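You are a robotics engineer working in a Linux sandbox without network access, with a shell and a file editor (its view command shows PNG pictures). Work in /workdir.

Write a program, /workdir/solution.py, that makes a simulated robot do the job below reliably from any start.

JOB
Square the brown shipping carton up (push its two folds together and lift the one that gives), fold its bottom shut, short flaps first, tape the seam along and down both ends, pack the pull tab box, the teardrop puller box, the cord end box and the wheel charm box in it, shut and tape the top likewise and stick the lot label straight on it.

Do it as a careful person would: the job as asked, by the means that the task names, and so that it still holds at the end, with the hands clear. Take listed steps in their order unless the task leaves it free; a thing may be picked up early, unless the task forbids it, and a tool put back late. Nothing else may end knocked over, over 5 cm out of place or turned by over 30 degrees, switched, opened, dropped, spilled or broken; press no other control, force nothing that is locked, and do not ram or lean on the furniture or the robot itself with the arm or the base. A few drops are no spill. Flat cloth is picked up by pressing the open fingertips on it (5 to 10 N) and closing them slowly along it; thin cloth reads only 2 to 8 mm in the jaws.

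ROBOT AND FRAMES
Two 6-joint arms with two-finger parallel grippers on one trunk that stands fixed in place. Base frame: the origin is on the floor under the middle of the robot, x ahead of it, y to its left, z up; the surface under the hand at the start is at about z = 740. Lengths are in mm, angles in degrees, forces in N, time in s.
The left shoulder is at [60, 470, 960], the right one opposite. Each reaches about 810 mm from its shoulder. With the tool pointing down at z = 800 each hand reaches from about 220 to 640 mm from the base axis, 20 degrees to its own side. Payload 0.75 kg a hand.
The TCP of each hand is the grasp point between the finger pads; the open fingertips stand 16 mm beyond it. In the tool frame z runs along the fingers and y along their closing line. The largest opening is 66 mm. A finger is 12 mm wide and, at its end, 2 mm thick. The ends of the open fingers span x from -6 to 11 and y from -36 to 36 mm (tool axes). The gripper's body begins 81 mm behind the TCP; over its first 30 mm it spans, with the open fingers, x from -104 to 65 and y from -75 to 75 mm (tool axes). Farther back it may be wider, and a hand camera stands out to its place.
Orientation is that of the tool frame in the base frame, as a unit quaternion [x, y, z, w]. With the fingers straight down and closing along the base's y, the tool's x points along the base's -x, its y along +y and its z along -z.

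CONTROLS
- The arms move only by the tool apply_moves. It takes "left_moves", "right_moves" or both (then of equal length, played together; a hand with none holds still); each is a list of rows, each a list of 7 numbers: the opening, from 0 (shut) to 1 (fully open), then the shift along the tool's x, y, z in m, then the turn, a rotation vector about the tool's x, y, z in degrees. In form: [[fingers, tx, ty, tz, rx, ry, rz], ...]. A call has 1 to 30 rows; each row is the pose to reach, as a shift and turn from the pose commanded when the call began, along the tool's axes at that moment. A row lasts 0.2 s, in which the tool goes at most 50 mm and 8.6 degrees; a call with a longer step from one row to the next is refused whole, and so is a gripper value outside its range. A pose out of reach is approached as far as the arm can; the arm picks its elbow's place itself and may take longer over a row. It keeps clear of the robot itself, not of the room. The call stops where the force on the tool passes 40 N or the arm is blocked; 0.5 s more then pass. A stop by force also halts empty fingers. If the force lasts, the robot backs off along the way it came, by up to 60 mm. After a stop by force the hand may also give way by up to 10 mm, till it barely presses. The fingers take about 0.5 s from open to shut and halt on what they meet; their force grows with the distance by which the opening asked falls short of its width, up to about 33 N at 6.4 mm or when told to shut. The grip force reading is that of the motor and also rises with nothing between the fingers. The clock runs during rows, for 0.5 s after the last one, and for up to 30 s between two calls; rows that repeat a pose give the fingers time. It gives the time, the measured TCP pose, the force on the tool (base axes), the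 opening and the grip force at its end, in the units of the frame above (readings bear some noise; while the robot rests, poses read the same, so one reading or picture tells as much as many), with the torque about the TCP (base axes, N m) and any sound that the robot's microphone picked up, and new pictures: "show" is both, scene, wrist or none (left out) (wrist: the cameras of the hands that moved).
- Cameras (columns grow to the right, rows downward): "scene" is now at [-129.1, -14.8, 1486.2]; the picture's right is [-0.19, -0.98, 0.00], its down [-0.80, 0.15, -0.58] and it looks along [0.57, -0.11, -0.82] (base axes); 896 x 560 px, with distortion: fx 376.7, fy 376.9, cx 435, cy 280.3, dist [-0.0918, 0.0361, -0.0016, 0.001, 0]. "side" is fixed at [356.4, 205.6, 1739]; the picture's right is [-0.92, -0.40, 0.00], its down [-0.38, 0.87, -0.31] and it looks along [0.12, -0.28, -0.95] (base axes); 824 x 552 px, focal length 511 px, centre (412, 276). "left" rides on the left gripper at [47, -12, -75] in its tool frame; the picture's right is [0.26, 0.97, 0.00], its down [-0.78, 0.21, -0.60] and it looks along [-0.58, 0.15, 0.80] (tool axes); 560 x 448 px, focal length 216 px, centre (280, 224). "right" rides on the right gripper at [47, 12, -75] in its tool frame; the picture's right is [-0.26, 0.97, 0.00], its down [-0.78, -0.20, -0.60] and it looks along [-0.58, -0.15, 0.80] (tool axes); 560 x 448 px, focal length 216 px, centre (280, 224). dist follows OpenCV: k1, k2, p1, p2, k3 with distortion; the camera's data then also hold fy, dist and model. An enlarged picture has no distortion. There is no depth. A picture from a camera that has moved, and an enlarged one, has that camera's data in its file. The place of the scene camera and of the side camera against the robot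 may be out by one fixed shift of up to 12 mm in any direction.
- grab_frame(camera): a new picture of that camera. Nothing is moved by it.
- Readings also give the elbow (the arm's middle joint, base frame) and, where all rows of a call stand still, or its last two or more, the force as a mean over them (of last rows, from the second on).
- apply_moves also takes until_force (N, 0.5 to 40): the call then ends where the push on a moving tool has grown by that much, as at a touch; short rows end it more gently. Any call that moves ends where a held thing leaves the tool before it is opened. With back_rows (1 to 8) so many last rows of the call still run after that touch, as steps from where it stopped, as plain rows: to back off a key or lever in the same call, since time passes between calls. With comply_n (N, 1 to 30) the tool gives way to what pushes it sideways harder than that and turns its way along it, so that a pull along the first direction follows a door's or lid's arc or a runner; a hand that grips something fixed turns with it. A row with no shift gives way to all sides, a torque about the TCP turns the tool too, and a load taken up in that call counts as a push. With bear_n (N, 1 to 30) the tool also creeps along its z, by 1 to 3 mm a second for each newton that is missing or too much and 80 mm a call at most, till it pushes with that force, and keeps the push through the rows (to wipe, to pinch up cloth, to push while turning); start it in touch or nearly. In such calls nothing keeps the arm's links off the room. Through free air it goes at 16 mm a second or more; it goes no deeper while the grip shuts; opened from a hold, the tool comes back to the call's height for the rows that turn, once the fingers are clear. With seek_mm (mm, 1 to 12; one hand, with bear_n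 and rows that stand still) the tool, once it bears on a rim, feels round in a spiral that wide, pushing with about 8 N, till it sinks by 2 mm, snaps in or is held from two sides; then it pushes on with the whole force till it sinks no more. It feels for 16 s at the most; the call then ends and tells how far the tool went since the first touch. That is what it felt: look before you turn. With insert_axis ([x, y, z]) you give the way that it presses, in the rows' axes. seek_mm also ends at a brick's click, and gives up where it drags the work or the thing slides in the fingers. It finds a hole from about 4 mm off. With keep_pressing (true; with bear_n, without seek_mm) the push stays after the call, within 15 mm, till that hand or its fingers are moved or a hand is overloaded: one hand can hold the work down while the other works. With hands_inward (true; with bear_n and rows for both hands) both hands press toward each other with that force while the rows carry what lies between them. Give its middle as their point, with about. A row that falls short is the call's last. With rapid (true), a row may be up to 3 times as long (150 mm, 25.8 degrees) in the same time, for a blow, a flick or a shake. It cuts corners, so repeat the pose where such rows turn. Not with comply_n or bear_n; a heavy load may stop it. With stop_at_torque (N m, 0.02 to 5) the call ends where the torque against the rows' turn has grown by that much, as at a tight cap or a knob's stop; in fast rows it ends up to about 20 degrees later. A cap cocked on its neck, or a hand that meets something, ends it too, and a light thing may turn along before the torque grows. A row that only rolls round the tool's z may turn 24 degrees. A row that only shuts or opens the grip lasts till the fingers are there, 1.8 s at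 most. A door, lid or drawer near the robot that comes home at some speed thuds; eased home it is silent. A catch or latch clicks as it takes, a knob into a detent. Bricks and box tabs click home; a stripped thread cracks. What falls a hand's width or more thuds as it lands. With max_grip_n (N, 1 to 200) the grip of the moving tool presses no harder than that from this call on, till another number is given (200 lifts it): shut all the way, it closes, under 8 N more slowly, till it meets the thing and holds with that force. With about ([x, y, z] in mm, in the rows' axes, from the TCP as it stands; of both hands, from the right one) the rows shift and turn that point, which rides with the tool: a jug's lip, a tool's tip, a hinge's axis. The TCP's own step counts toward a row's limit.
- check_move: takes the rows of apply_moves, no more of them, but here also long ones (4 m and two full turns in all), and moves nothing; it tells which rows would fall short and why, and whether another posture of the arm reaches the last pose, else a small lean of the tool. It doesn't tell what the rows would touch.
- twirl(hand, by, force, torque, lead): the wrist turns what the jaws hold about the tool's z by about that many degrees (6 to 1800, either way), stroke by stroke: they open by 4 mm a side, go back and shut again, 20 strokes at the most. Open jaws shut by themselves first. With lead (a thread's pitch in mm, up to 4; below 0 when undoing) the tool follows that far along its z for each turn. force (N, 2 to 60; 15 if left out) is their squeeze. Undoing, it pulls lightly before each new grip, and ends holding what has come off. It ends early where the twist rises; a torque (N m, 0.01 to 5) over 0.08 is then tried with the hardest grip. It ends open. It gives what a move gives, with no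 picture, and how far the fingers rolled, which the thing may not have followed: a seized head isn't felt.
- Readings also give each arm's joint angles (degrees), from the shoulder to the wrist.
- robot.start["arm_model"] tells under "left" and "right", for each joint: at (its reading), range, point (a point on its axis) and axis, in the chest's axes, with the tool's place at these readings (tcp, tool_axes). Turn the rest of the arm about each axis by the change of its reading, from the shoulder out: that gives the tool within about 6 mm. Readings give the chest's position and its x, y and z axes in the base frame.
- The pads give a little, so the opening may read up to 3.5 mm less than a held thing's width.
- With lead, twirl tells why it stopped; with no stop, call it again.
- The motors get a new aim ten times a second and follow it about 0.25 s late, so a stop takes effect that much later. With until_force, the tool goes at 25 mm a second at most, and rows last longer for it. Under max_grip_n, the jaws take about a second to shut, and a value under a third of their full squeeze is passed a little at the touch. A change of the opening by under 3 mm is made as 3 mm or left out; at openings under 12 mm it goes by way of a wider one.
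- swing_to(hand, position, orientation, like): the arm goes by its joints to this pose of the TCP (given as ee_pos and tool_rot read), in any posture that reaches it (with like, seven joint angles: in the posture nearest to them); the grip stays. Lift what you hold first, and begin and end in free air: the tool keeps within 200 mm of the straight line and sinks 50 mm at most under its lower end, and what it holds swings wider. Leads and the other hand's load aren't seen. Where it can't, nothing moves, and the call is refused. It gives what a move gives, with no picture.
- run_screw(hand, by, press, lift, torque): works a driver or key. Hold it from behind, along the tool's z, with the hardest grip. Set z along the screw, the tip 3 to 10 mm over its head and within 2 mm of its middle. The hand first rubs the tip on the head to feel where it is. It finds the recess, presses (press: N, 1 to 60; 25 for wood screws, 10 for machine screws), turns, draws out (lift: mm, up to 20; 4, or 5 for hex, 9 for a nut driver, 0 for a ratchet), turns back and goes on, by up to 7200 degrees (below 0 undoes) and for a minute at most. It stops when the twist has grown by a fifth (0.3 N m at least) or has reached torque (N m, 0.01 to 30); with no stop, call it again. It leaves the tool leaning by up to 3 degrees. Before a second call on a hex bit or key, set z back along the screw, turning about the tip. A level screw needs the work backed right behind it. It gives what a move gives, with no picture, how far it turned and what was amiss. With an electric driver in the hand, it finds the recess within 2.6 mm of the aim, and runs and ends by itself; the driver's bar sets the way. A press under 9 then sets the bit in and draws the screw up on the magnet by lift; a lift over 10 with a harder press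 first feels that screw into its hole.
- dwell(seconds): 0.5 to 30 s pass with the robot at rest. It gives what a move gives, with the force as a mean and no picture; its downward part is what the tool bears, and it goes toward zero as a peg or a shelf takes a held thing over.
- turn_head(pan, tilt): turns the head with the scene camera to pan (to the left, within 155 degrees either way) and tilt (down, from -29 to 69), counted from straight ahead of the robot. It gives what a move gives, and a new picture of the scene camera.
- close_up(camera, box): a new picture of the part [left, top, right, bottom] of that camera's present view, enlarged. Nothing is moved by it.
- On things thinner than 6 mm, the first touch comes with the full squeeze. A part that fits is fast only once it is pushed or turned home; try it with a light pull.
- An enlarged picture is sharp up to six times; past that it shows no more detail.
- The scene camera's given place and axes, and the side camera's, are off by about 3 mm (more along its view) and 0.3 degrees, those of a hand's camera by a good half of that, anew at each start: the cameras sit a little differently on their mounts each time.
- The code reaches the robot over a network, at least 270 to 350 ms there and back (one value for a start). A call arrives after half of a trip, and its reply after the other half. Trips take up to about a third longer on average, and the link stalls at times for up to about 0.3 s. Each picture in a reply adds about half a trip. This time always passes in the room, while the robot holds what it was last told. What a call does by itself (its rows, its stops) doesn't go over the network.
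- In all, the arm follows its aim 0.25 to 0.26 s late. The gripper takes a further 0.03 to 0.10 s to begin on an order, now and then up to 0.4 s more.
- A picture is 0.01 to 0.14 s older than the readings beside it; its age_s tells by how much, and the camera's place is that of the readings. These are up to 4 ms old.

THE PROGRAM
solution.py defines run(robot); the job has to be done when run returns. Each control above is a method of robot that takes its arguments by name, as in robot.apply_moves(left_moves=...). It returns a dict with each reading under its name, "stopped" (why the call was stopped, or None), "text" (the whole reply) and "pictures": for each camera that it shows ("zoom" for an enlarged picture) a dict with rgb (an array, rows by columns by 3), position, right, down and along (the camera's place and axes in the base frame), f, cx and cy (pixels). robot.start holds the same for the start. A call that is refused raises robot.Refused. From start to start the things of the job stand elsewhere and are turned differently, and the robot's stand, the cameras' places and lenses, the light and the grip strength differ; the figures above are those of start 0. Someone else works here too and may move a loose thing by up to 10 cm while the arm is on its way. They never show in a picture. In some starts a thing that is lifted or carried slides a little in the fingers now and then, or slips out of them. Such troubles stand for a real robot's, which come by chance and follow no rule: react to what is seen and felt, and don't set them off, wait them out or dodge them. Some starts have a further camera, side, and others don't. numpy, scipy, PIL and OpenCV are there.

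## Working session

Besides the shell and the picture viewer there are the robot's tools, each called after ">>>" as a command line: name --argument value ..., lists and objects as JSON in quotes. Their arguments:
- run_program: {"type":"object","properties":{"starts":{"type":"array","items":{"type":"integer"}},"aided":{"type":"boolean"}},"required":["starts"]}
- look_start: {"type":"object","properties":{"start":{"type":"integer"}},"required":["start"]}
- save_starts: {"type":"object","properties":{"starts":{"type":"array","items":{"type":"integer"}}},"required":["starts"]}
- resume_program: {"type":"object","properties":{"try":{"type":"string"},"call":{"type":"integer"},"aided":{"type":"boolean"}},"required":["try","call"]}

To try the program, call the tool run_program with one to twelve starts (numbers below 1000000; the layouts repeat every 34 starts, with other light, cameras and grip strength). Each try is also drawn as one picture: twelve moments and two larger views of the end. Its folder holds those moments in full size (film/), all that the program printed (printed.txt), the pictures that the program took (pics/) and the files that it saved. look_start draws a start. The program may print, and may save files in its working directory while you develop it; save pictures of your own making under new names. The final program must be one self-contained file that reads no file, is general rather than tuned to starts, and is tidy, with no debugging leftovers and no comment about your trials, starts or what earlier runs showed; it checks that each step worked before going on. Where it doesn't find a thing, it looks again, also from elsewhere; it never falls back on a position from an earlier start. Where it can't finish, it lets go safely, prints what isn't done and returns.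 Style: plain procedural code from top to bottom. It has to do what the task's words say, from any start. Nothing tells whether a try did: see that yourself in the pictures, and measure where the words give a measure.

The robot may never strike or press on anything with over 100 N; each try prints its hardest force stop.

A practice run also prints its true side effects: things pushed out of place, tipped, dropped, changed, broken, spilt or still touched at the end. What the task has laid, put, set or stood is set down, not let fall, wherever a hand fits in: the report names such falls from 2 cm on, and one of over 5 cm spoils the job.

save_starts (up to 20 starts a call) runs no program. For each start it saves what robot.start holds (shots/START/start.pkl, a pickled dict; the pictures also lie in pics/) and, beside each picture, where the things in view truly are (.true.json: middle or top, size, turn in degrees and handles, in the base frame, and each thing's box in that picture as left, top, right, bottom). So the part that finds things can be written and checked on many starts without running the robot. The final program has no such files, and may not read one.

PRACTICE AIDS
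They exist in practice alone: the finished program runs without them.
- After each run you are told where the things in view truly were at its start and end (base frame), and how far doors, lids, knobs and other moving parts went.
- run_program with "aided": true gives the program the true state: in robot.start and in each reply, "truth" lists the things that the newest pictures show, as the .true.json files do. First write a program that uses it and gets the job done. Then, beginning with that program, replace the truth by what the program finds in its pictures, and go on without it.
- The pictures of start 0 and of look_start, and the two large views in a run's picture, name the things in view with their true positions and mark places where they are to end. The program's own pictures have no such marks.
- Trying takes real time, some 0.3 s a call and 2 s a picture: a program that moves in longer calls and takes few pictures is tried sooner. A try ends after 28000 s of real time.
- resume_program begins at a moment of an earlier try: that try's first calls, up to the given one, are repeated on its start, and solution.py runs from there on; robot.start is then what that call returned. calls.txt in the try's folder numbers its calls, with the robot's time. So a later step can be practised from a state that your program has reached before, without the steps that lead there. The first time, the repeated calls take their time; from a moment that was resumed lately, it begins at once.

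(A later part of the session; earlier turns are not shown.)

View /workdir/runs/100_start69/film.png

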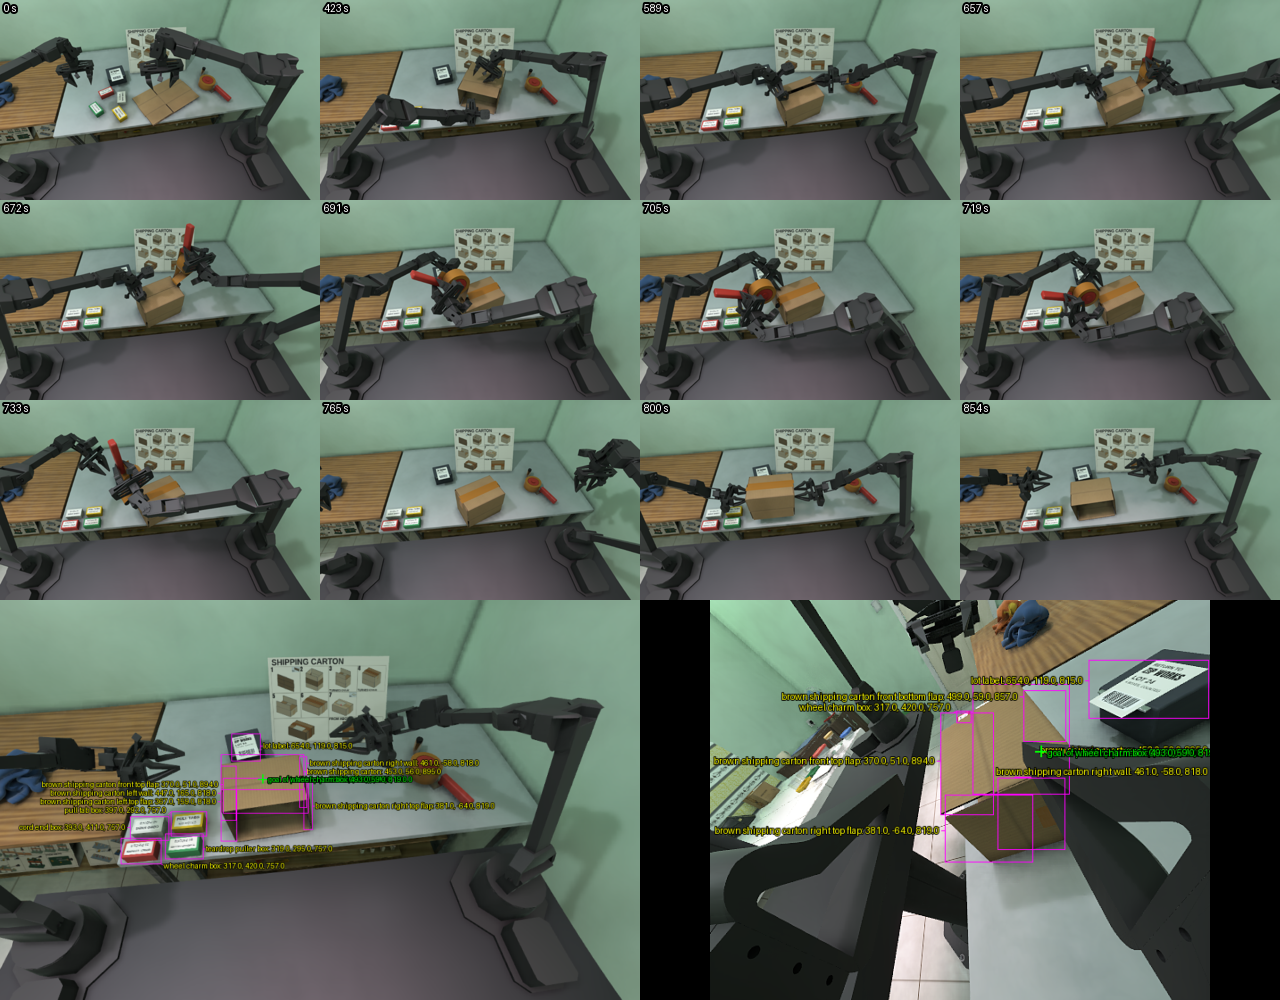

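```bash
cd /workdir && ls && wc -l dev/*.py && cat dev/main.py
```

```text
__pycache__
b.sh
dev
dev_bak_1400
dev_bak_1700
dev_bak_1900
dev_bak_2030
k.sh
l.sh
o.sh
pics
r.sh
runs
shots
solution.py
start0
v
     1 dev/_state.py
    30 dev/c1.py
    39 dev/c2.py
    55 dev/cal1.py
   359 dev/core.py
   170 dev/dbg.py
    67 dev/dry.py
    13 dev/e1.py
    14 dev/e10.py
    16 dev/e11.py
    19 dev/e12.py
    26 dev/e13.py
    29 dev/e14.py
    33 dev/e15.py
    35 dev/e16.py
    33 dev/e17.py
    27 dev/e18.py
    18 dev/e19.py
    14 dev/e2.py
     7 dev/e20.py
    37 dev/e21.py
    15 dev/e22.py
     9 dev/e23.py
     9 dev/e24.py
    14 dev/e25.py
     7 dev/e26.py
    25 dev/e27.py
    18 dev/e28.py
    26 dev/e29.py
    17 dev/e3.py
    20 dev/e30.py
    38 dev/e31.py
    26 dev/e32.py
    32 dev/e33.py
    16 dev/e34.py
    12 dev/e35.py
    38 dev/e36.py
    27 dev/e37.py
    14 dev/e38.py
    21 dev/e39.py
    18 dev/e4.py
     8 dev/e40.py
    32 dev/e41.py
    15 dev/e5.py
    20 dev/e6.py
    43 dev/e7.py
    16 dev/e8.py
    39 dev/e9.py
    11 dev/ed.py
    23 dev/final.py
   290 dev/find.py
    18 dev/fitk.py
    31 dev/fric.py
     4 dev/head.py
    14 dev/kin.py
    20 dev/lay.py
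   137 dev/lib0.py
    14 dev/m1.py
    53 dev/m2.py
    62 dev/main.py
    10 dev/mont.py
    12 dev/off.py
    17 dev/offl.py
    30 dev/ol.py
   501 dev/prep.py
    18 dev/rect.py
    28 dev/srch.py
    27 dev/srch2.py
    42 dev/srch3.py
   705 dev/steps.py
    11 dev/sweep.py
    48 dev/t1.py
    14 dev/t10.py
    32 dev/t11.py
    13 dev/t12.py
    10 dev/t13.py
    11 dev/t14.py
    10 dev/t15.py
    18 dev/t16.py
     9 dev/t17.py
     7 dev/t18.py
    16 dev/t19.py
    14 dev/t2.py
    11 dev/t20.py
     9 dev/t21.py
    10 dev/t22.py
    13 dev/t23.py
    19 dev/t24.py
    14 dev/t25.py
    19 dev/t26.py
    19 dev/t27.py
    23 dev/t3.py
    11 dev/t4.py
    14 dev/t5.py
    21 dev/t6.py
    23 dev/t7.py
    14 dev/t8.py
    12 dev/t9.py
    20 dev/tail.py
     7 dev/tp.py
   172 dev/vision.py
   119 dev/vision0.py
    30 dev/win.py
    19 dev/win2.py
    18 dev/win3.py
    20 dev/win4.py
    19 dev/win5.py
    15 dev/x1.py
  4568 total


def get_ready(robot):
    """Takes the arms over, calibrates them, finds the things and clears the middle of the table."""
    start_arms(robot)
    for h in HANDS:
        mount_eye(h, robot.start['pictures'][h])
        restart(h)
    rest(*HANDS)
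    mount_eye('scene', bot.turn_head(pan=-7, tilt=52)['pictures']['scene'])
    attempt(calibrate)
    survey()
    stage('park')
    park_boxes()


def run(robot):
    todo = ['square the carton', 'shut its bottom', 'tape its bottom', 'pack the boxes', 'shut its top', 'tape its top',
            'stick the label on']
    try:
        get_ready(robot)

        stage('square')
        attempt(square_carton)
        stage('stand')
        attempt(stand_carton_up, site['standing'])
        todo.remove('square the carton')

        stage('shortb')
        attempt(shut_flaps, site['taping'] + [5, -11, -4])
        todo.remove('shut its bottom')
        stage('gunb')
        attempt(tape_up, seen['tape gun'], hands=['right'])
        todo.remove('tape its bottom')

        stage('flip')
        attempt(turn_over, site['packing'])
        for name, place in zip(BOXES, PACKING):
            stage('pack' + name[0])
            attempt(pack_box, name, *place)
        todo.remove('pack the boxes')

        stage('shift')
        attempt(shift_carton, site['taping'])
        stage('shortt')
        attempt(shut_flaps, site['taping'])
        todo.remove('shut its top')
        stage('gunt')
        attempt(tape_up, site['gun'], hands=['right'])
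        stage('home')
        attempt(move_gun, site['gun'])
        todo.remove('tape its top')

        stage('label')
        attempt(label_carton)
        if not DRY: snap('scene', 'end', on(0, 0, TOP), 400)
        note('ALL DONE')
        print('The carton is packed, taped and labelled.')
    except Exception as trouble:
        trace(trouble)
        print(f'Stopped, as {trouble}. Not done: {", ".join(todo)}.')
        let_go(HANDS)
```

```bash
cd /workdir && cat dev/steps.py
```

```text
# ---------------------------------------------------------------- folding

HALF_LENGTH = 114
FLAPS = {'left': ((-70.5, 70.5), (108, 112)), 'right': ((-70.5, 70.5), (-112, -108)),
         'near': ((-77.5, -73.5), (-107.5, 107.5)), 'far': ((73.5, 77.5), (-107.5, 107.5))}
BOTTOM, TOP = 909, 836
TIP = vec(2.5, 0, 16)
PAD = vec(2.5, 0, 6)
SLACK = np.zeros(3)
SHUT_JAWS = [to(g=0), to(), to(), to()]
carton = {}


def stand_at(pose):
    """Notes where the carton stands: s runs along its seam to the left, c across it away from the robot."""
    c, s, _ = rz(pose[2]).T
    carton.update(pose=vec(pose), centre=vec(pose[0], pose[1], 0), yaw=pose[2], s=s, c=c)
    return s, c


def standing(shape):
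    """The standing carton and its upright flaps: shape is its pose and the angle by which it is out of square."""
    top = carton['top']
    body = np.vstack([block((-77.5, 77.5), (-107.5, 107.5), (741, top - 1)), block((-70.5, 70.5), (-112, 112), (741, top - 1)),
                      block((-77.5, 77.5), (-111, 111), (top - 92, top - 4))])
    parts = [body] + [block(*FLAPS[name], (top - 4, top + 72)) for name in FLAPS if name not in carton['bent']]
    return [at(shape, part + np.outer(part[:, 0], [0, sind(shape[3]), 0])) for part in parts]


def locate():
    """Looks where the standing carton is now."""
    return stand_at(see_carton(standing, [40, 40, 15, 4], np.r_[carton['pose'], 0])[:3])


def on(s, c, z):
    return carton['centre'] + s * carton['s'] + c * carton['c'] + z * UP


def leaning(toward, by, closing):
    """Tool orientation for fingers that point down and, by that angle, toward a level direction."""
    return axes(toward * sind(by) - UP * cosd(by), closing)


def short_flap_arc(end, hinge, angle, off=0):
    """The place for a fingertip that pushes a short flap (end: 1 left, -1 right) which stands at that angle."""
    r = 62 - angle / 6
    return on(end * (111 - r * sind(angle) + (7 + off) * cosd(angle)), 0, hinge + r * cosd(angle) + (7 + off) * sind(angle))


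def pinch_flap(name, pinch):
    """Pinches a flap with the right hand, trying also to either side of where it should stand. Gives its angle."""
    for angle in (carton['bent'].get(name, 0) + off for off in (0, 25, -25)):
        go('right', [to(*pinch(angle, 45), .65), to(*pinch(angle, 20)), to(*pinch(angle))] + SHUT_JAWS)
        if arm['right']['width'] > .8:
            return angle
        go('right', [to(g=.65), to(), to(*pinch(angle, 45))])
    raise Trouble(f'the {name} flap was not gripped')


def bend_right_flap(goal):
    """Bends the right flap in a pinch, which does not shear the carton, and draws the carton to the goal by it."""
    def pinch(angle, back=0):
        Q, R = rot(-carton['c'] * angle), leaning(carton['c'], 25, carton['s'])
        return on(-111, -10, carton['top'] - 6) + Q @ (67 * UP - back * R[:, 2]), Q @ R

    arm['right']['contact'] = PAD
    go('right', via('right', *pinch(0, 55), .65))
    locate()
    go('right', [to(*pinch(a)) for a in [*range(pinch_flap('right', pinch) + 8, 40, 8), 40, 32, 24]], turn=4)
    was, way, carton['bent']['right'] = carton['pose'], [], 15
    for f in (.25, .5, .75, 1):
        stand_at(between(was, goal, f))
        way.append(to(*pinch(22)))
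    go('right', way + [to(), to(g=.35), to(), to(*pinch(22, 45))], step=15, turn=4)
    check('creased')


def fold_short_flaps():
    """Creases the right flap until it stays down, and leaves the left hand holding the left one down."""
    s, c, hinge, bent = carton['s'], carton['c'], carton['top'] - 6, carton['bent']
    arm['right']['contact'] = arm['left']['contact'] = TIP
    move(via('left', on(175, 0, hinge + 70), leaning(-s, 28, c), 1), via('right', on(-150, 0, hinge + 120), leaning(s, 50, -c), 1))
    s, c = locate()
    if bent['right'] < 50:
        move([to(on(135, 0, hinge - 5)), to(on(120, 0, hinge - 5))],
             [to(short_flap_arc(-1, hinge, 10, 25)), to(short_flap_arc(-1, hinge, 18, 4))], step=20)
        pushes = [(a, 3 * cosd(a) * s) for a in (30, 45, 60, 75, 90)]
        move([to(push=-f / 2) for a, f in pushes],
             [to(short_flap_arc(-1, hinge, a), push=f - 4 * sind(a) * UP) for a, f in pushes] + [to()], step=8)
        check('pushed')
        move([to(push=SLACK), to(aim('left') + 15 * s)], [to(short_flap_arc(-1, hinge, 70, 10), push=SLACK), to(on(-100, 0, hinge + 85))])
        bent['right'] = 50
    move([to(g=0), to(short_flap_arc(1, hinge, 0, 10) + 20 * c)], [to(on(-100, 0, hinge + 85)), to(R=leaning(c, 10, s))])
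    for along in (-100, -106, -94):
        s, c = locate()
        go('right', to(on(along, 0, hinge + 60)))
        settle('right', within=2)
        go('right', [to(on(along, 0, hinge + 20)), to(on(along + 3, 0, hinge - 23)), to()], step=12)
        note('straddle', lag('right'))
        if lag('right')[2] > -14:
            break
        go('right', [to(on(along, 0, hinge + 20)), to(on(along, 0, hinge + 85))], step=20)
    else:
        raise Trouble('the right flap could not be creased')
    go('right', [to(on(-109, 0, hinge - 23), g=14 / 66), to(), to()], step=12)
    check('straddled')
    go('right', [to(g=.5), to(on(-88, 0, hinge - 20), g=.8)], step=8)
    pushes = [(a, 4 * cosd(a) * s) for a in (0, 15, 30, 45, 60, 75, 92)]
    move([to(short_flap_arc(1, hinge, a) + 20 * c, push=-f - 3 * sind(a) * UP) for a, f in pushes] + [to()],
         [to(push=f) for a, f in pushes], step=8)
    check('left pushed')
    bent['left'] = 50
    require(np.linalg.norm(lag('left')) < 20, 'the left flap did not fold')
    go('right', [to(on(-92, 0, hinge - 20), g=1, push=SLACK), to(), to(on(-92, 0, hinge + 95))], step=20)
    check('shorts')


def gapes():
    """Tells whether the hole between the short flaps shows, as it does unless the long ones lie flat."""
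    if DRY: return False
    far, near = (vec([on(s, side * c, carton['top']) for s in range(-32, -4, 3) for c in range(10, 52, 3)]) for side in (1, -1))
    view = look('scene', np.vstack([far, near]))
    dark = sample(view, view['light'], far) < .6 * np.median(sample(view, view['light'], near))
    note('gapes', 100 * np.median(sample(view, view['light'], far)) / np.median(sample(view, view['light'], near)), 100 * sample(view, hue(view, 'card'), far).mean())
    return np.mean(dark | ~sample(view, hue(view, 'card'), far)) > .4


def hold_shut():
    """Presses both long flaps flat under the left fingertips."""
    top = carton['top']
    if not arm['left']['push'].any():
        s, c = locate()
        arm['left']['contact'] = TIP
        go('left', to(vec(*aim('left')[:2], max(aim('left')[2], top + 85))))
        go('left', via('left', on(75, 0, top + 85), leaning(-s, 28, c), 1) + [to(on(75, 0, top + 28), push=-4 * UP)], step=20)
    go('left', [to(on(75, 0, top + 16), g=.7, push=-8 * UP), to(on(75, 0, top + 4), g=.5, push=-15 * UP), to()], step=5)
    check('shut')
    locate()
    require(abs(point('left')[2] - top - 2) < 11 and not gapes(), 'the flaps do not lie flat')


def fold_long_flaps():
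    """Creases the long flaps in a pinch and hands one after the other over to the left fingers, which hold them shut."""
    hinge, bent = carton['top'] - 2, carton['bent']
    arm['right']['contact'], arm['left']['contact'] = PAD, TIP

    def pinch(side, angle, back=0):
        Q, R = rot(-side * carton['s'] * angle), leaning(carton['s'], 58, side * carton['c'])
        return on(-94, side * 75.5, hinge) + Q @ (63 * UP - back * R[:, 2]), Q @ R

    def slide_off(place):
        go('right', [to(*place, .35), to(), to(place[0] - 42 * s + 8 * UP)], step=15)

    near, far = partial(pinch, -1), partial(pinch, 1)
    go('right', via('right', on(-150, -76, hinge + 125), near(0)[1], .65))
    s, c = locate()
    go('right', [to(*near(a)) for a in [*range(pinch_flap('near', near) + 8, 48, 8), 48]], turn=4)
    check('near 48')
    require(np.linalg.norm(lag('right')) < 18, 'the near flap did not fold')
    bent['near'] = 42
    off_flap = [to(on(100, 20, hinge + 28), push=SLACK), to(on(165, 0, hinge + 85))]
    go('left', off_flap if arm['left']['push'].any() else via('left', on(165, 0, hinge + 85), leaning(-s, 28, c), 0))
    go('right', [to(*near(a)) for a in (56, 64, 72, 76)], turn=4.5)
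    go('left', [to(on(80, -32, hinge + 70), leaning(-s, 28, c)), to(on(75, -32, hinge + 22), push=-2 * UP), to()], step=15)
    check('near 76')
    slide_off(near(68))
    check('near off')
    go('left', [to(on(75, -30, hinge + 6), push=-11 * UP), to(), to(push=-8 * UP)], step=5)
    check('near')
    go('right', via('right', on(-145, 60, hinge + 110), far(0)[1], .65))
    s, c = locate()
    go('right', [to(*far(a)) for a in [*range(pinch_flap('far', far) + 8, 72, 8), 72]], turn=4)
    check('far')
    bent['far'] = 42
    require(np.linalg.norm(lag('right')) < 18, 'the far flap did not fold')
    go('left', [to(on(75, -34, hinge + 22), push=SLACK), to(on(75, -38, hinge + 45)), to(on(75, -30, hinge + 68))], step=12)
    check('lifted')
    go('left', [to(on(75, -16, hinge + 68), g=1), to(), to(), to(on(75, -9, hinge + 46)), to(on(75, 0, hinge + 28), push=-4 * UP)], step=12)
    check('both')
    slide_off(far(62))
    go('right', to(aim('right') - 55 * s + 42 * UP))
    check('out')
    hold_shut()


def shut_flaps(goal):
    """Folds the flaps that are still to be folded, the short ones first."""
    if 'right' not in carton['bent']:
        bend_right_flap(goal)
    if 'near' not in carton['bent']:
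        fold_short_flaps()
    fold_long_flaps()


# ---------------------------------------------------------------- taping

GRIP_ON_GUN, ROLLER_ON_GUN = vec(-42, -18.3, 774), vec(141.5, -50.5, 769)
GUN_RIM = disc(37.5, 9, 53.5, [TABLE])
MIDDLE = vec(2.5, 0, 0)
AS_GRIPPED = vec(0, 0, 0, 0, -10, 0)
gun = {}


def in_hand(points, slip):
    """Points of the gun in the right tool's frame, when the gun has slipped by this shift and turn in the jaws."""
    return (points - GRIP_ON_GUN) @ DOWN @ rot(slip[3:]).T + MIDDLE + slip[:3]


def see_gun_in_hand():
    """Looks how the gun has slipped in the right hand, and gives the distance by which that moves its roller."""
    a = arm['right']

    def parts_at(slip):
        return [in_hand(part, slip) @ a['facing'].T + a['at'] for part in (GUN_HUB, GUN_HANDLE)]

    guesses = [AS_GRIPPED + [0, 0, 0, 0, pivot, 0] for pivot in (-8, 0, 12, 24, 36)]
    view = look('right', parts_at(np.zeros(6))[0], 90)
    view['light'][cover(view, [block((-150, -25), (27, 120), (-24, -14)) @ a['facing'].T + a['at']])] = 0
    edge = rim(view, hue(view, 'pink'), [part for guess in guesses for part in parts_at(guess)])
    if len(edge) < 60:
        return np.inf
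    found = [fit(lambda x: gaps(view, edge, parts_at(x)), guess, [6, .7, 2, 1, 20, 1]) for guess in guesses]
    gun['slip'] = max(found, key=lambda slip: (abs(slip[4]) < 50) * np.sum(np.abs(gaps(view, edge, parts_at(slip))) < 1.5))
    noteview('gun', view, hue(view, 'pink'), parts_at(gun['slip']), gun['slip'], np.mean(np.abs(gaps(view, edge, parts_at(gun['slip']))) < 1.5))
    gun_report()
    return np.linalg.norm(in_hand(ROLLER_ON_GUN, gun['slip']) - in_hand(ROLLER_ON_GUN, AS_GRIPPED))


def gun_leaning(by):
    """Tool orientation in which the gun's handle leads along the seam, raised by that angle."""
    return rz(gun['skew']) @ axes(carton['c'], UP * cosd(by) - carton['s'] * sind(by)) @ rot(gun['slip'][3:]).T


def skew_gun():
    """Sets the gun as little askew to the seam as the forearm's range allows at the carton's right end."""
    a = arm['right']
    for gun['skew'] in range(0, -6, -1):
        R = gun_leaning(92)
        q, _ = inverse('right', on(-150, 0, carton['top'] - 20) - R @ a['contact'], R, a['q'])
        if abs(q[3] - a['offset'][3]) < 170:
            break
    note('skew', gun['skew'], q[3], a['offset'][3])


def draw_gun_near():
    """Drags the gun by its handle to where the hand can get upright over it, if it lies farther off."""
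    a = arm['right']
    pose = find('tape gun')
    handle = at(pose, GRIP_ON_GUN - [20, 0, 0])
    outward = vec(*(at(pose, GRIP_ON_GUN) - a['shoulder'])[:2], 0)
    too_far = np.linalg.norm(outward) - 520
    if too_far > 35:
        R = rot(min(too_far / 3.5, 35) * np.cross(unit(outward), UP)) @ rz(pose[2]) @ DOWN
        near = handle - too_far * unit(outward)
        go('right', via('right', handle - 90 * R[:, 2], R, 1) + [to(handle - 40 * R[:, 2])])
        settle('right', within=2)
        go('right', [to(handle), to(g=.3), to(), to(), to(near), to(g=1), to(), to(), to(near + 70 * UP)], step=10)
        rest('right')


def grip_gun():
    """Grips the gun's handle next to the roll and gives the gun's pose."""
    a = arm['right']
    a['contact'], gun['slip'] = MIDDLE, AS_GRIPPED.copy()
    draw_gun_near()
    pose = hover('tape gun', 'right', lambda pose: (at(pose, GRIP_ON_GUN) + 70 * UP, rz(pose[2]) @ DOWN))
    grip, R = gun_raised(pose, 0)[:2]
    go('right', to(grip + 28 * UP, R))
    settle('right')
    go('right', [to(grip)] + SHUT_JAWS, step=10)
    require(18 < a['width'] < 26, 'the tape gun was not gripped')
    a.update(holds='tape gun', load=2.6, load_at=vec(-70, 25, 0))
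    return pose


def gun_raised(pose, f, lift=0):
    """The way point at which the gun from that pose is rolled onto its rim, f of the way to where it can be lifted."""
    turn = rz(between(pose[2], 30, f)) @ rx(-62 * f)
    height = TABLE + lift - ((GUN_RIM - GRIP_ON_GUN) @ turn.T)[:, 2].min()
    return to(vec(*between(at(pose, GRIP_ON_GUN)[:2], (385, -490), f), height), turn @ DOWN @ rot(gun['slip'][3:]).T)


def gun_aloft():
    return to(vec(450, -420, 1020), rz(75) @ ry(45) @ rx(-78) @ DOWN)


def gun_over(x):
    """The way point at which the hand carries the gun over the seam, clear of the carton."""
    R = rz(-4 * (x < 0)) @ axes(carton['c'] + .08 * UP, UP * cosd(66) - carton['s'] * sind(66))
    return to(on(x, 0, carton['top'] + 222), R, push=SLACK)


def move_gun(place):
    """Moves the gun to that place, barely off the table, unless it lies there already."""
    if moved(find('tape gun'), place) > 25:
        pose = grip_gun()
        go('right', [gun_raised(pose, 0, 12), gun_raised(place, 0, 12)], step=15)
        put_gun_down(place)
        rest('right')
        require(moved(find('tape gun'), place) < 25, 'the tape gun is not in its place')


def take_gun():
    """Flat, the gun would pivot in the jaws; so it is rolled onto its rim before it is lifted."""
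    pose = grip_gun()
    go('right', [gun_raised(pose, f) for f in np.linspace(.125, 1, 8)], step=15, turn=4)
    gun_report()
    go('right', [gun_raised(pose, 1, 60), gun_aloft()], step=20, turn=5)
    require(see_gun_in_hand() < 35, 'the tape gun slipped in the hand')


def put_gun_down(pose):
    a = arm['right']
    a['contact'] = MIDDLE
    if aim('right')[2] > 900 or aim('right')[2] > 850 and aim('right')[1] > -370:
        x = (aim('right') - carton['centre']) @ carton['s']
        if x > -250:
            go('right', [gun_over(min(x, 200)), gun_over(-172)], step=25, turn=5)
< truncated lines 321-358 >
..., along the seam and down the left end, and cuts it."""
    s, c = locate()
    top = carton['top']

    def roll(x, lean, force):
        return to(on(x, 0, top + 12), gun_leaning(lean), push=force * (.12 * s - UP))

    go('right', gun_over(-172), step=25, turn=5)
    require(see_gun_in_hand() < 45, 'the tape gun slipped in the hand')
    pry(0)
    skew_gun()
    go('right', [to(on(-152, 0, top - 25), gun_leaning(92)), to(on(-140, 0, top - 54))], step=20)
    settle('right')
    check('gun')
    move(to(push=-3 * s - 15 * UP), to(on(-126, 0, top - 50)), step=5)
    tape_wall(-1, 92, (-46, -30, -14, -2))
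    pry(0)
    move(to(push=-15 * UP), [to(on(-124, 0, top + 14), gun_leaning(92), push=SLACK), to(on(-120, 0, top + 28)), to(on(-102, 0, top + 28)), to()],
         step=5, turn=3)
    require(see_gun_in_hand() < 45, 'the tape gun slipped in the hand')
    pry(0)
    go('right', [to(on(-99, 0, top + 24), gun_leaning(91)), to()], step=5, turn=3)
    check('over')
    go('right', [to(on(-96, 0, top + 12)), roll(-92, 90, 5.5), to()], step=5)
    check('edge')
    require(lag('right') @ s < 15, 'the tape gun was held up')
    go('right', roll(0, 90, 5.5), step=10)
    require(heard('rip'), 'the tape did not stick on the seam')
    away = rz(site['taping'][2]) @ unit([.78, .62, 0])
    go('left', [to(push=SLACK), to(on(85, 15, top + 30)), to(on(66, 58, top + 30), leaning(-away, 50, np.cross(away, UP)), .45),
                to(on(62, 55, top + 4)), to(push=-12 * UP)], step=15)
    check('half')
    gun['skew'] = np.clip(19 - carton['yaw'], 0, 3.5)
    for x, lean, force in ((60, 62, 5), (92, 46, 4.7), (112, 44, 4.5), (124, 44, 4.5), (136, 44, 4.2)):
        go('right', roll(x, lean, force), step=8, turn=4)
        check(f's{x}')
        require(lag('right') @ s < 30, 'the tape gun was held up')
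    go('right', [to(on(138, 0, top), gun_leaning(42), push=SLACK), to(on(136, 0, top - 10), gun_leaning(36)), to()], step=5)
    settle('right', within=2)
    check('beyond')
    move(to(push=3 * s - 12 * UP), to(on(126, 0, top - 10)), step=2)
    tape_wall(1, 34, (-11, -30, -52))
    for lean in (45, 52, 58, 65, 72):
        go('right', [to(R=gun_leaning(lean)), to()], turn=3)
        if heard('snap'):
            break
    pry(0)
    move(to(push=-12 * UP), [to(on(126, 0, top - 52), gun_leaning(lean), push=SLACK), to(on(150, 0, top - 35), gun_leaning(65)),
                            to(on(150, -10, top + 50), gun_leaning(75))], step=15, turn=4)
    go('left', [to(push=SLACK), to(aim('left') + 40 * UP + 30 * away), to(on(200, 150, top + 100))])
    check('taped')


def tape_up(home):
    """Tapes the shut carton where both arms reach, sets the gun down at home and looks at the seam."""
    locate()
    off = carton['pose'] - site['taping']
    astray = np.linalg.norm(off[:2]) > 18 or abs(off[2]) > 6
    if astray or not arm['left']['push'].any() or np.linalg.norm(aim('left') - on(75, 0, carton['top'])) > 30:
        let_go(['left'])
        rest(*HANDS)
        if astray:
            shift_carton(site['taping'])
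            rest('right')
        hold_shut()
    take_gun()
    tape_seam()
    put_gun_down(home)
    rest(*HANDS)
    locate()
    if not DRY: snap('scene', f"taped{carton['top']}", on(0, 0, carton['top']), 400)
    require(taped_share(carton['top']) > .95, 'the tape does not cover the seam')
    require(ends_taped(), 'the tape does not go down both ends')


def taped_share(top):
    """The share of a seam at that height that shows tape."""
    if DRY: return 1
    seam = vec([on(x, y, top) for x in range(-104, 105, 4) for y in (-8, 8)])
    view = look('scene', seam)
    note('seam', 100 * sample(view, hue(view, 'orange'), seam).mean())
    return sample(view, hue(view, 'orange'), seam).mean()


def ends_taped():
    """Looks with both hands' cameras whether the tape, browner than the card beside it, goes down the end walls."""
    top, browner = carton['top'], []
    move(*[gaze(h, on(end * 235, -10, top + 85), on(end * 114, 0, top - 25)) for h, end in zip(HANDS, (1, -1))])
    for h, end in zip(HANDS, (1, -1)):
        if DRY: browner = [1]; continue
        view = look(h, vec([on(end * 114, y, top - z) for y in (-70, 70) for z in (0, 90)]), 10)
        view['truth'] = dict(pose=carton['pose'], top=top, end=end)  # dbg
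        keepview(f'end{top}{h[0]}{int(latest["time"])}', view)
        for z in range(12, 37, 6):
            lane, beside = (sample(view, view['warm'] + view['red'], [on(end * 113, y + middle, top - z) for y in range(-10, 11, 2)])
                            for middle in (0, 46))
            browner.append(np.median(lane) - np.median(beside))
    note('ends', 100 * vec(browner))
    rest(*HANDS)
    return min(browner) > .12


# ---------------------------------------------------------------- carrying the carton

def clasp(pose, z, roll, gap=0, squeeze=0):
    """Way points at which the open fingertips of both hands point at the carton's end walls."""
    s, c = stand_at(pose)
    lean = 90 - 12 * cosd(roll)
    return [to(on(end * (HALF_LENGTH + gap), 0, z), rot(-s * roll) @ leaning(-end * s, lean, -end * c), 1, -end * squeeze * s)
            for end in (1, -1)]


def both(legs, **options):
    return move(*map(list, zip(*legs)), **options)


def take_carton(z, roll, squeeze):
    """Clasps the carton by its end walls; that also turns it back if it stands turned farther than the left wrist goes."""
    locate()
    pose = vec(*carton['pose'][:2], min(carton['pose'][2], 22))
    for h in HANDS:
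        arm[h]['contact'] = TIP
    move(*[via(h, *way[:3]) for h, way in zip(HANDS, clasp(pose, 970, roll, 50))])
    both([clasp(pose, z + 30, roll, 25), clasp(pose, z, roll, 14)])
    settle(*HANDS, within=2, tries=2)
    both([clasp(pose, z, roll, 1)] + [clasp(pose, z, roll, 1, squeeze)] * 2, step=6)
    check('clasped')
    return pose


def leave_carton(pose, z, roll, squeeze):
    both([clasp(pose, z - 4, roll, 1, squeeze)] * 2, step=5)
    check('down')
    both([clasp(pose, z - 2, roll, 1), clasp(pose, z + 2, roll, 15)], step=6)
    both([clasp(pose, z + 40, roll, 30), clasp(pose, 980, roll, 50)])


def turn_over(goal):
    """Lifts the carton between both hands, rolls it half a turn and sets it down at the goal."""
    start = take_carton(838, -15, 5)
    both([clasp(start, 885, -15, 1, 5)] + [clasp(between(start, goal, f), 900, -15, 1, 5) for f in (1 / 3, 2 / 3, 1)], step=15, turn=4)
    check('lifted')
    both([clasp(goal, 900, roll, 1, 5) for roll in (30, 75, 120, 165)], turn=6)
    check('rolled')
    both([clasp(goal, 825, 165, 1, 5)], step=12)
    leave_carton(goal, 811, 165, 5)
    rest(*HANDS)
    locate()
    require(taped_share(BOTTOM) < .5, 'the carton was not turned over')
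    carton.update(top=TOP, bent={})
    locate()


def shift_carton(goal):
    """Carries the standing carton to the goal, barely off the table."""
    z, roll = (821, 160) if carton['top'] == TOP else (838, -15)
    start = take_carton(z, roll, 7)
    both([clasp(between(start, goal, f), z + 8, roll, 1, 7) for f in (0, 1 / 3, 2 / 3, 1)], step=12, turn=3)
    leave_carton(goal, z, roll, 7)
    locate()


# ---------------------------------------------------------------- packing and labelling

# For each box in turn: its place along the seam, the level that it stands on, and the tilt that keeps the hand off the flaps.
PACKING = (70, 748, 22), (0, 744, 0), (70, 782, 22), (0, 778, 0)


def in_carton(name):
    """Looks into the carton with the left hand's camera for a box."""
    arm['left']['contact'] = TIP
    go('left', to(vec(*aim('left')[:2], max(aim('left')[2], 955))))
    go('left', via('left', on(25, -45, 965), rz(carton['yaw']) @ ry(-20) @ DOWN, 1) + [to()])
    inside = at(carton['pose'], block((-72, 72), (-107, 107), (TABLE + 8, TOP)))
    view = look('left', inside, 0)
    keepview('packed' + name[0], view)
    if BOXES[name]:
        return (hue(view, BOXES[name]) & cover(view, [inside])).sum() > 600 * (view['f'] / 280) ** 2
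    return any(spot_rectangle(view, (90, 52), z, carton['pose'], 80, range(0, 180, 4)) is not None for z in (816, 780))


def pack_box(name, s, floor, tilt):
    if name not in seen and in_carton(name):
        return
    park_box(name)
    take_box(name, 20, 195)
    del seen[name]
    locate()
    place = shifted(carton['pose'], 0, s)
    put_box(place, floor, 955, 20, 20, tilt)
    box_report('packed', name, place)
    require(in_carton(name), f'the {name} is not in the carton')


def label_grip(ahead):
    return axes(ahead * cosd(24) - UP * sind(24), -UP)


def take_label():
    """Pinches the label's free end and peels it off the feeder."""
    def grip(pose, back, up):
        return at(pose, [-51 - back, 0, LABEL_LEVEL + up]), label_grip(rz(pose[2])[:, 0])

    arm['left']['contact'] = PAD
    pose = hover('label', 'left', lambda pose: grip(pose, 76, 70), .6)
    go('left', to(*grip(pose, 41, 10)))
    settle('left')
    for back in (1, 4, 7):
        go('left', to(*grip(pose, back, 0)), step=8)
        settle('left')
        go('left', SHUT_JAWS)
        note('label grip', arm['left']['width'])
        if arm['left']['width'] < .9:
            break
        go('left', [to(g=.35), to(), to()])
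    else:
        raise Trouble('the label was not gripped')
    arm['left']['holds'] = 'label'
    go('left', [to(*grip(pose, back + more, up)) for more, up in ((0, 10), (15, 25), (30, 50), (50, 90), (50, 120))], step=6)
    go('left', to(*grip(pose, back + 50, 175)), step=15)
    label_report('peeled')


def label_in_hand(plane):
    """Looks how the label, which droops in two bends, has slipped in the left fingers: its shift and turn in their plane."""
    def thirds(slip):
        ends = np.cumsum([vec(-6, 0, 0)] + [38 * ry(droop)[:, 0] for droop in (0, slip[3], slip[3] + slip[4])], axis=0)
        return [at(slip, [end + [0, y, 0] for end in ends[i:i + 2] for y in (-38, 38)]) @ plane.T + point('left') for i in range(3)]

    guess = vec(4, 0, 0, 14, 5)
    if DRY: return guess[:3]
    view = look('scene', np.vstack(thirds(guess)), 45)
    bright = np.percentile(view['light'][cover(view, thirds(guess))], 80)
    white = ~hue(view, 'card') & (view['light'] > .75 * bright)
    require(white[cover(view, thirds(guess))].mean() > .2, 'the label is not in the hand')
    view['light'] = np.minimum(view['light'], .55 * bright)
    slip, share = outline_pose(view, white, thirds, guess, [15, 15, 15, 3, 3])
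    noteview('hanging', view, white, thirds(slip), slip, share)
    return (slip if share > .5 else guess)[:3]


def dab(x, stay=False):
    """Presses the right fingertips on the label, there along the seam."""
    go('right', [to(on(x, 32, TOP + 14)), to(on(x, 32, TOP + 1)), to(push=-5 * UP), to()]
       + [to(push=SLACK), to(on(x, 32, TOP + 14))] * (not stay), step=7)


def lay_label():
    """Lays the label along the far flap, free end first, and dabs it down."""
    go('left', via('left', on(40, -20, TOP + 130), label_grip(-carton['s'])))
    s, c = locate()
    a, plane = arm['left'], rz(carton['yaw'] - 90) @ ry(24)
    arm['right']['contact'] = TIP
    move(to(on(40, -48, TOP + 92), label_grip(-s)), via('right', on(-130, 10, TOP + 110), leaning(s, 35, -c), .7))
    settle('left')
    label_report('aloft')
    slip = label_in_hand(plane)
    a['contact'] = PAD + a['R'].T @ plane @ [*slip[:2], 0]
    go('left', to(on(36, 32, TOP + 90), rot(-slip[2] * plane[:, 2]) @ a['R']), step=15, turn=4)
    settle('left')
    go('left', [to(on(x, 32, TOP + z)) for x, z in ((32, 72), (34, 60), (38, 45), (42, 30), (45, 18), (47, 12), (47, 12))], step=5)
    label_report('laid')
    go('right', to(on(-48, 32, TOP + 40)))
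    dab(-46)
    dab(-20, stay=True)
    a['holds'] = None
    go('left', [to(aim('left') + 4 * UP, g=.2), to(), to(), to(aim('left') + 40 * s + 8 * UP)], step=5)
    go('left', to(on(200, 80, TOP + 100)))
    go('right', [to(push=SLACK), to(aim('right') + 14 * UP)], step=7)


def label_on_carton():
    """The label's turn against the seam, or None if it is not on the carton."""
    rest(*HANDS)
    locate()
    if DRY: return 0 if 'label' not in seen else None
    place = shifted(carton['pose'], 32, 0) + [0, 0, 90]
    found = spot_rectangle(look('scene', square(place, 110), 50), (114, 76), TOP, place, 36, place[2] + np.arange(-32, 33, 4))
    note('label', place, found)
    return None if found is None else found[2] - place[2]


def label_carton():
    """Moves the carton where the feeder leaves room, sticks the label on it and presses that down all along."""
    if label_on_carton() is None:
        if apart(outline(carton['pose'], (-78, 78), (-114, 114)), outline(seen['label'], (-200, -50), (-72, 0))) < 0:
            shift_carton(vec(site['taping'][0], min(seen['label'][1] - 198, -110), 6))
            rest('right')
        take_label()
        lay_label()
        if DRY: del seen['label']
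        places = 3, 26, 48
    else:
        arm['right']['contact'] = TIP
        go('right', via('right', on(-46, 32, TOP + 70), leaning(carton['s'], 35, -carton['c']), .7))
        places = -46, -20, 3, 26, 48
    for x in places:
        dab(x)
    label_report('stuck')
    turn = label_on_carton()
    require(turn is not None, 'the label is not on the carton')
    require(abs(turn) < 6, 'the label is not straight')


# ---------------------------------------------------------------- the job

def let_go(hands):
    """Sets down what these hands hold, ends their pushing, and draws them back and up."""
    for h in hands:
        a = arm[h]
        for _ in range(5):
            try:
                if a['holds'] == 'tape gun':
                    put_gun_down(seen['tape gun'])
                elif a['holds']:
                    feel({h: -UP}, reach=250)
                break
            except (Trouble, bot.Refused) as trouble:
                print(f'Setting down was held up, as {trouble}.')
        a.update(holds=None, load=0.0)
    for ahead in (0, 22, 45):
        ways = {}
        for h in hands:
            a = arm[h]
            back = aim(h) - 45 * a['R'][:, 2] + [ahead, 0, 10]
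            opening = min(1, a['width'] / 66 + .2) if a['width'] > .5 else None
            ways[h] = [to(push=SLACK), to(), to(g=opening), to(), to(), to(back), to(vec(*back[:2], max(back[2], 1000)))]
            if aim(h)[2] > 1000:
                ways[h] = ways[h][:5]
        try:
            move(**ways, step=20, max_grip_n=200)
            break
        except (Trouble, bot.Refused) as trouble:
            print(f'The hands were held up, as {trouble}.')
    for h in hands:
        restart(h)


def attempt(step, *arguments, hands=HANDS, tries=3):
    """Runs a step; where it goes wrong, these hands let go and it is run again."""
    for left in reversed(range(tries)):
        try:
            return step(*arguments)
        except (Trouble, bot.Refused) as trouble:
            if not left:
                raise
            print(f'Trying again, as {trouble}.')
            let_go(hands)
```

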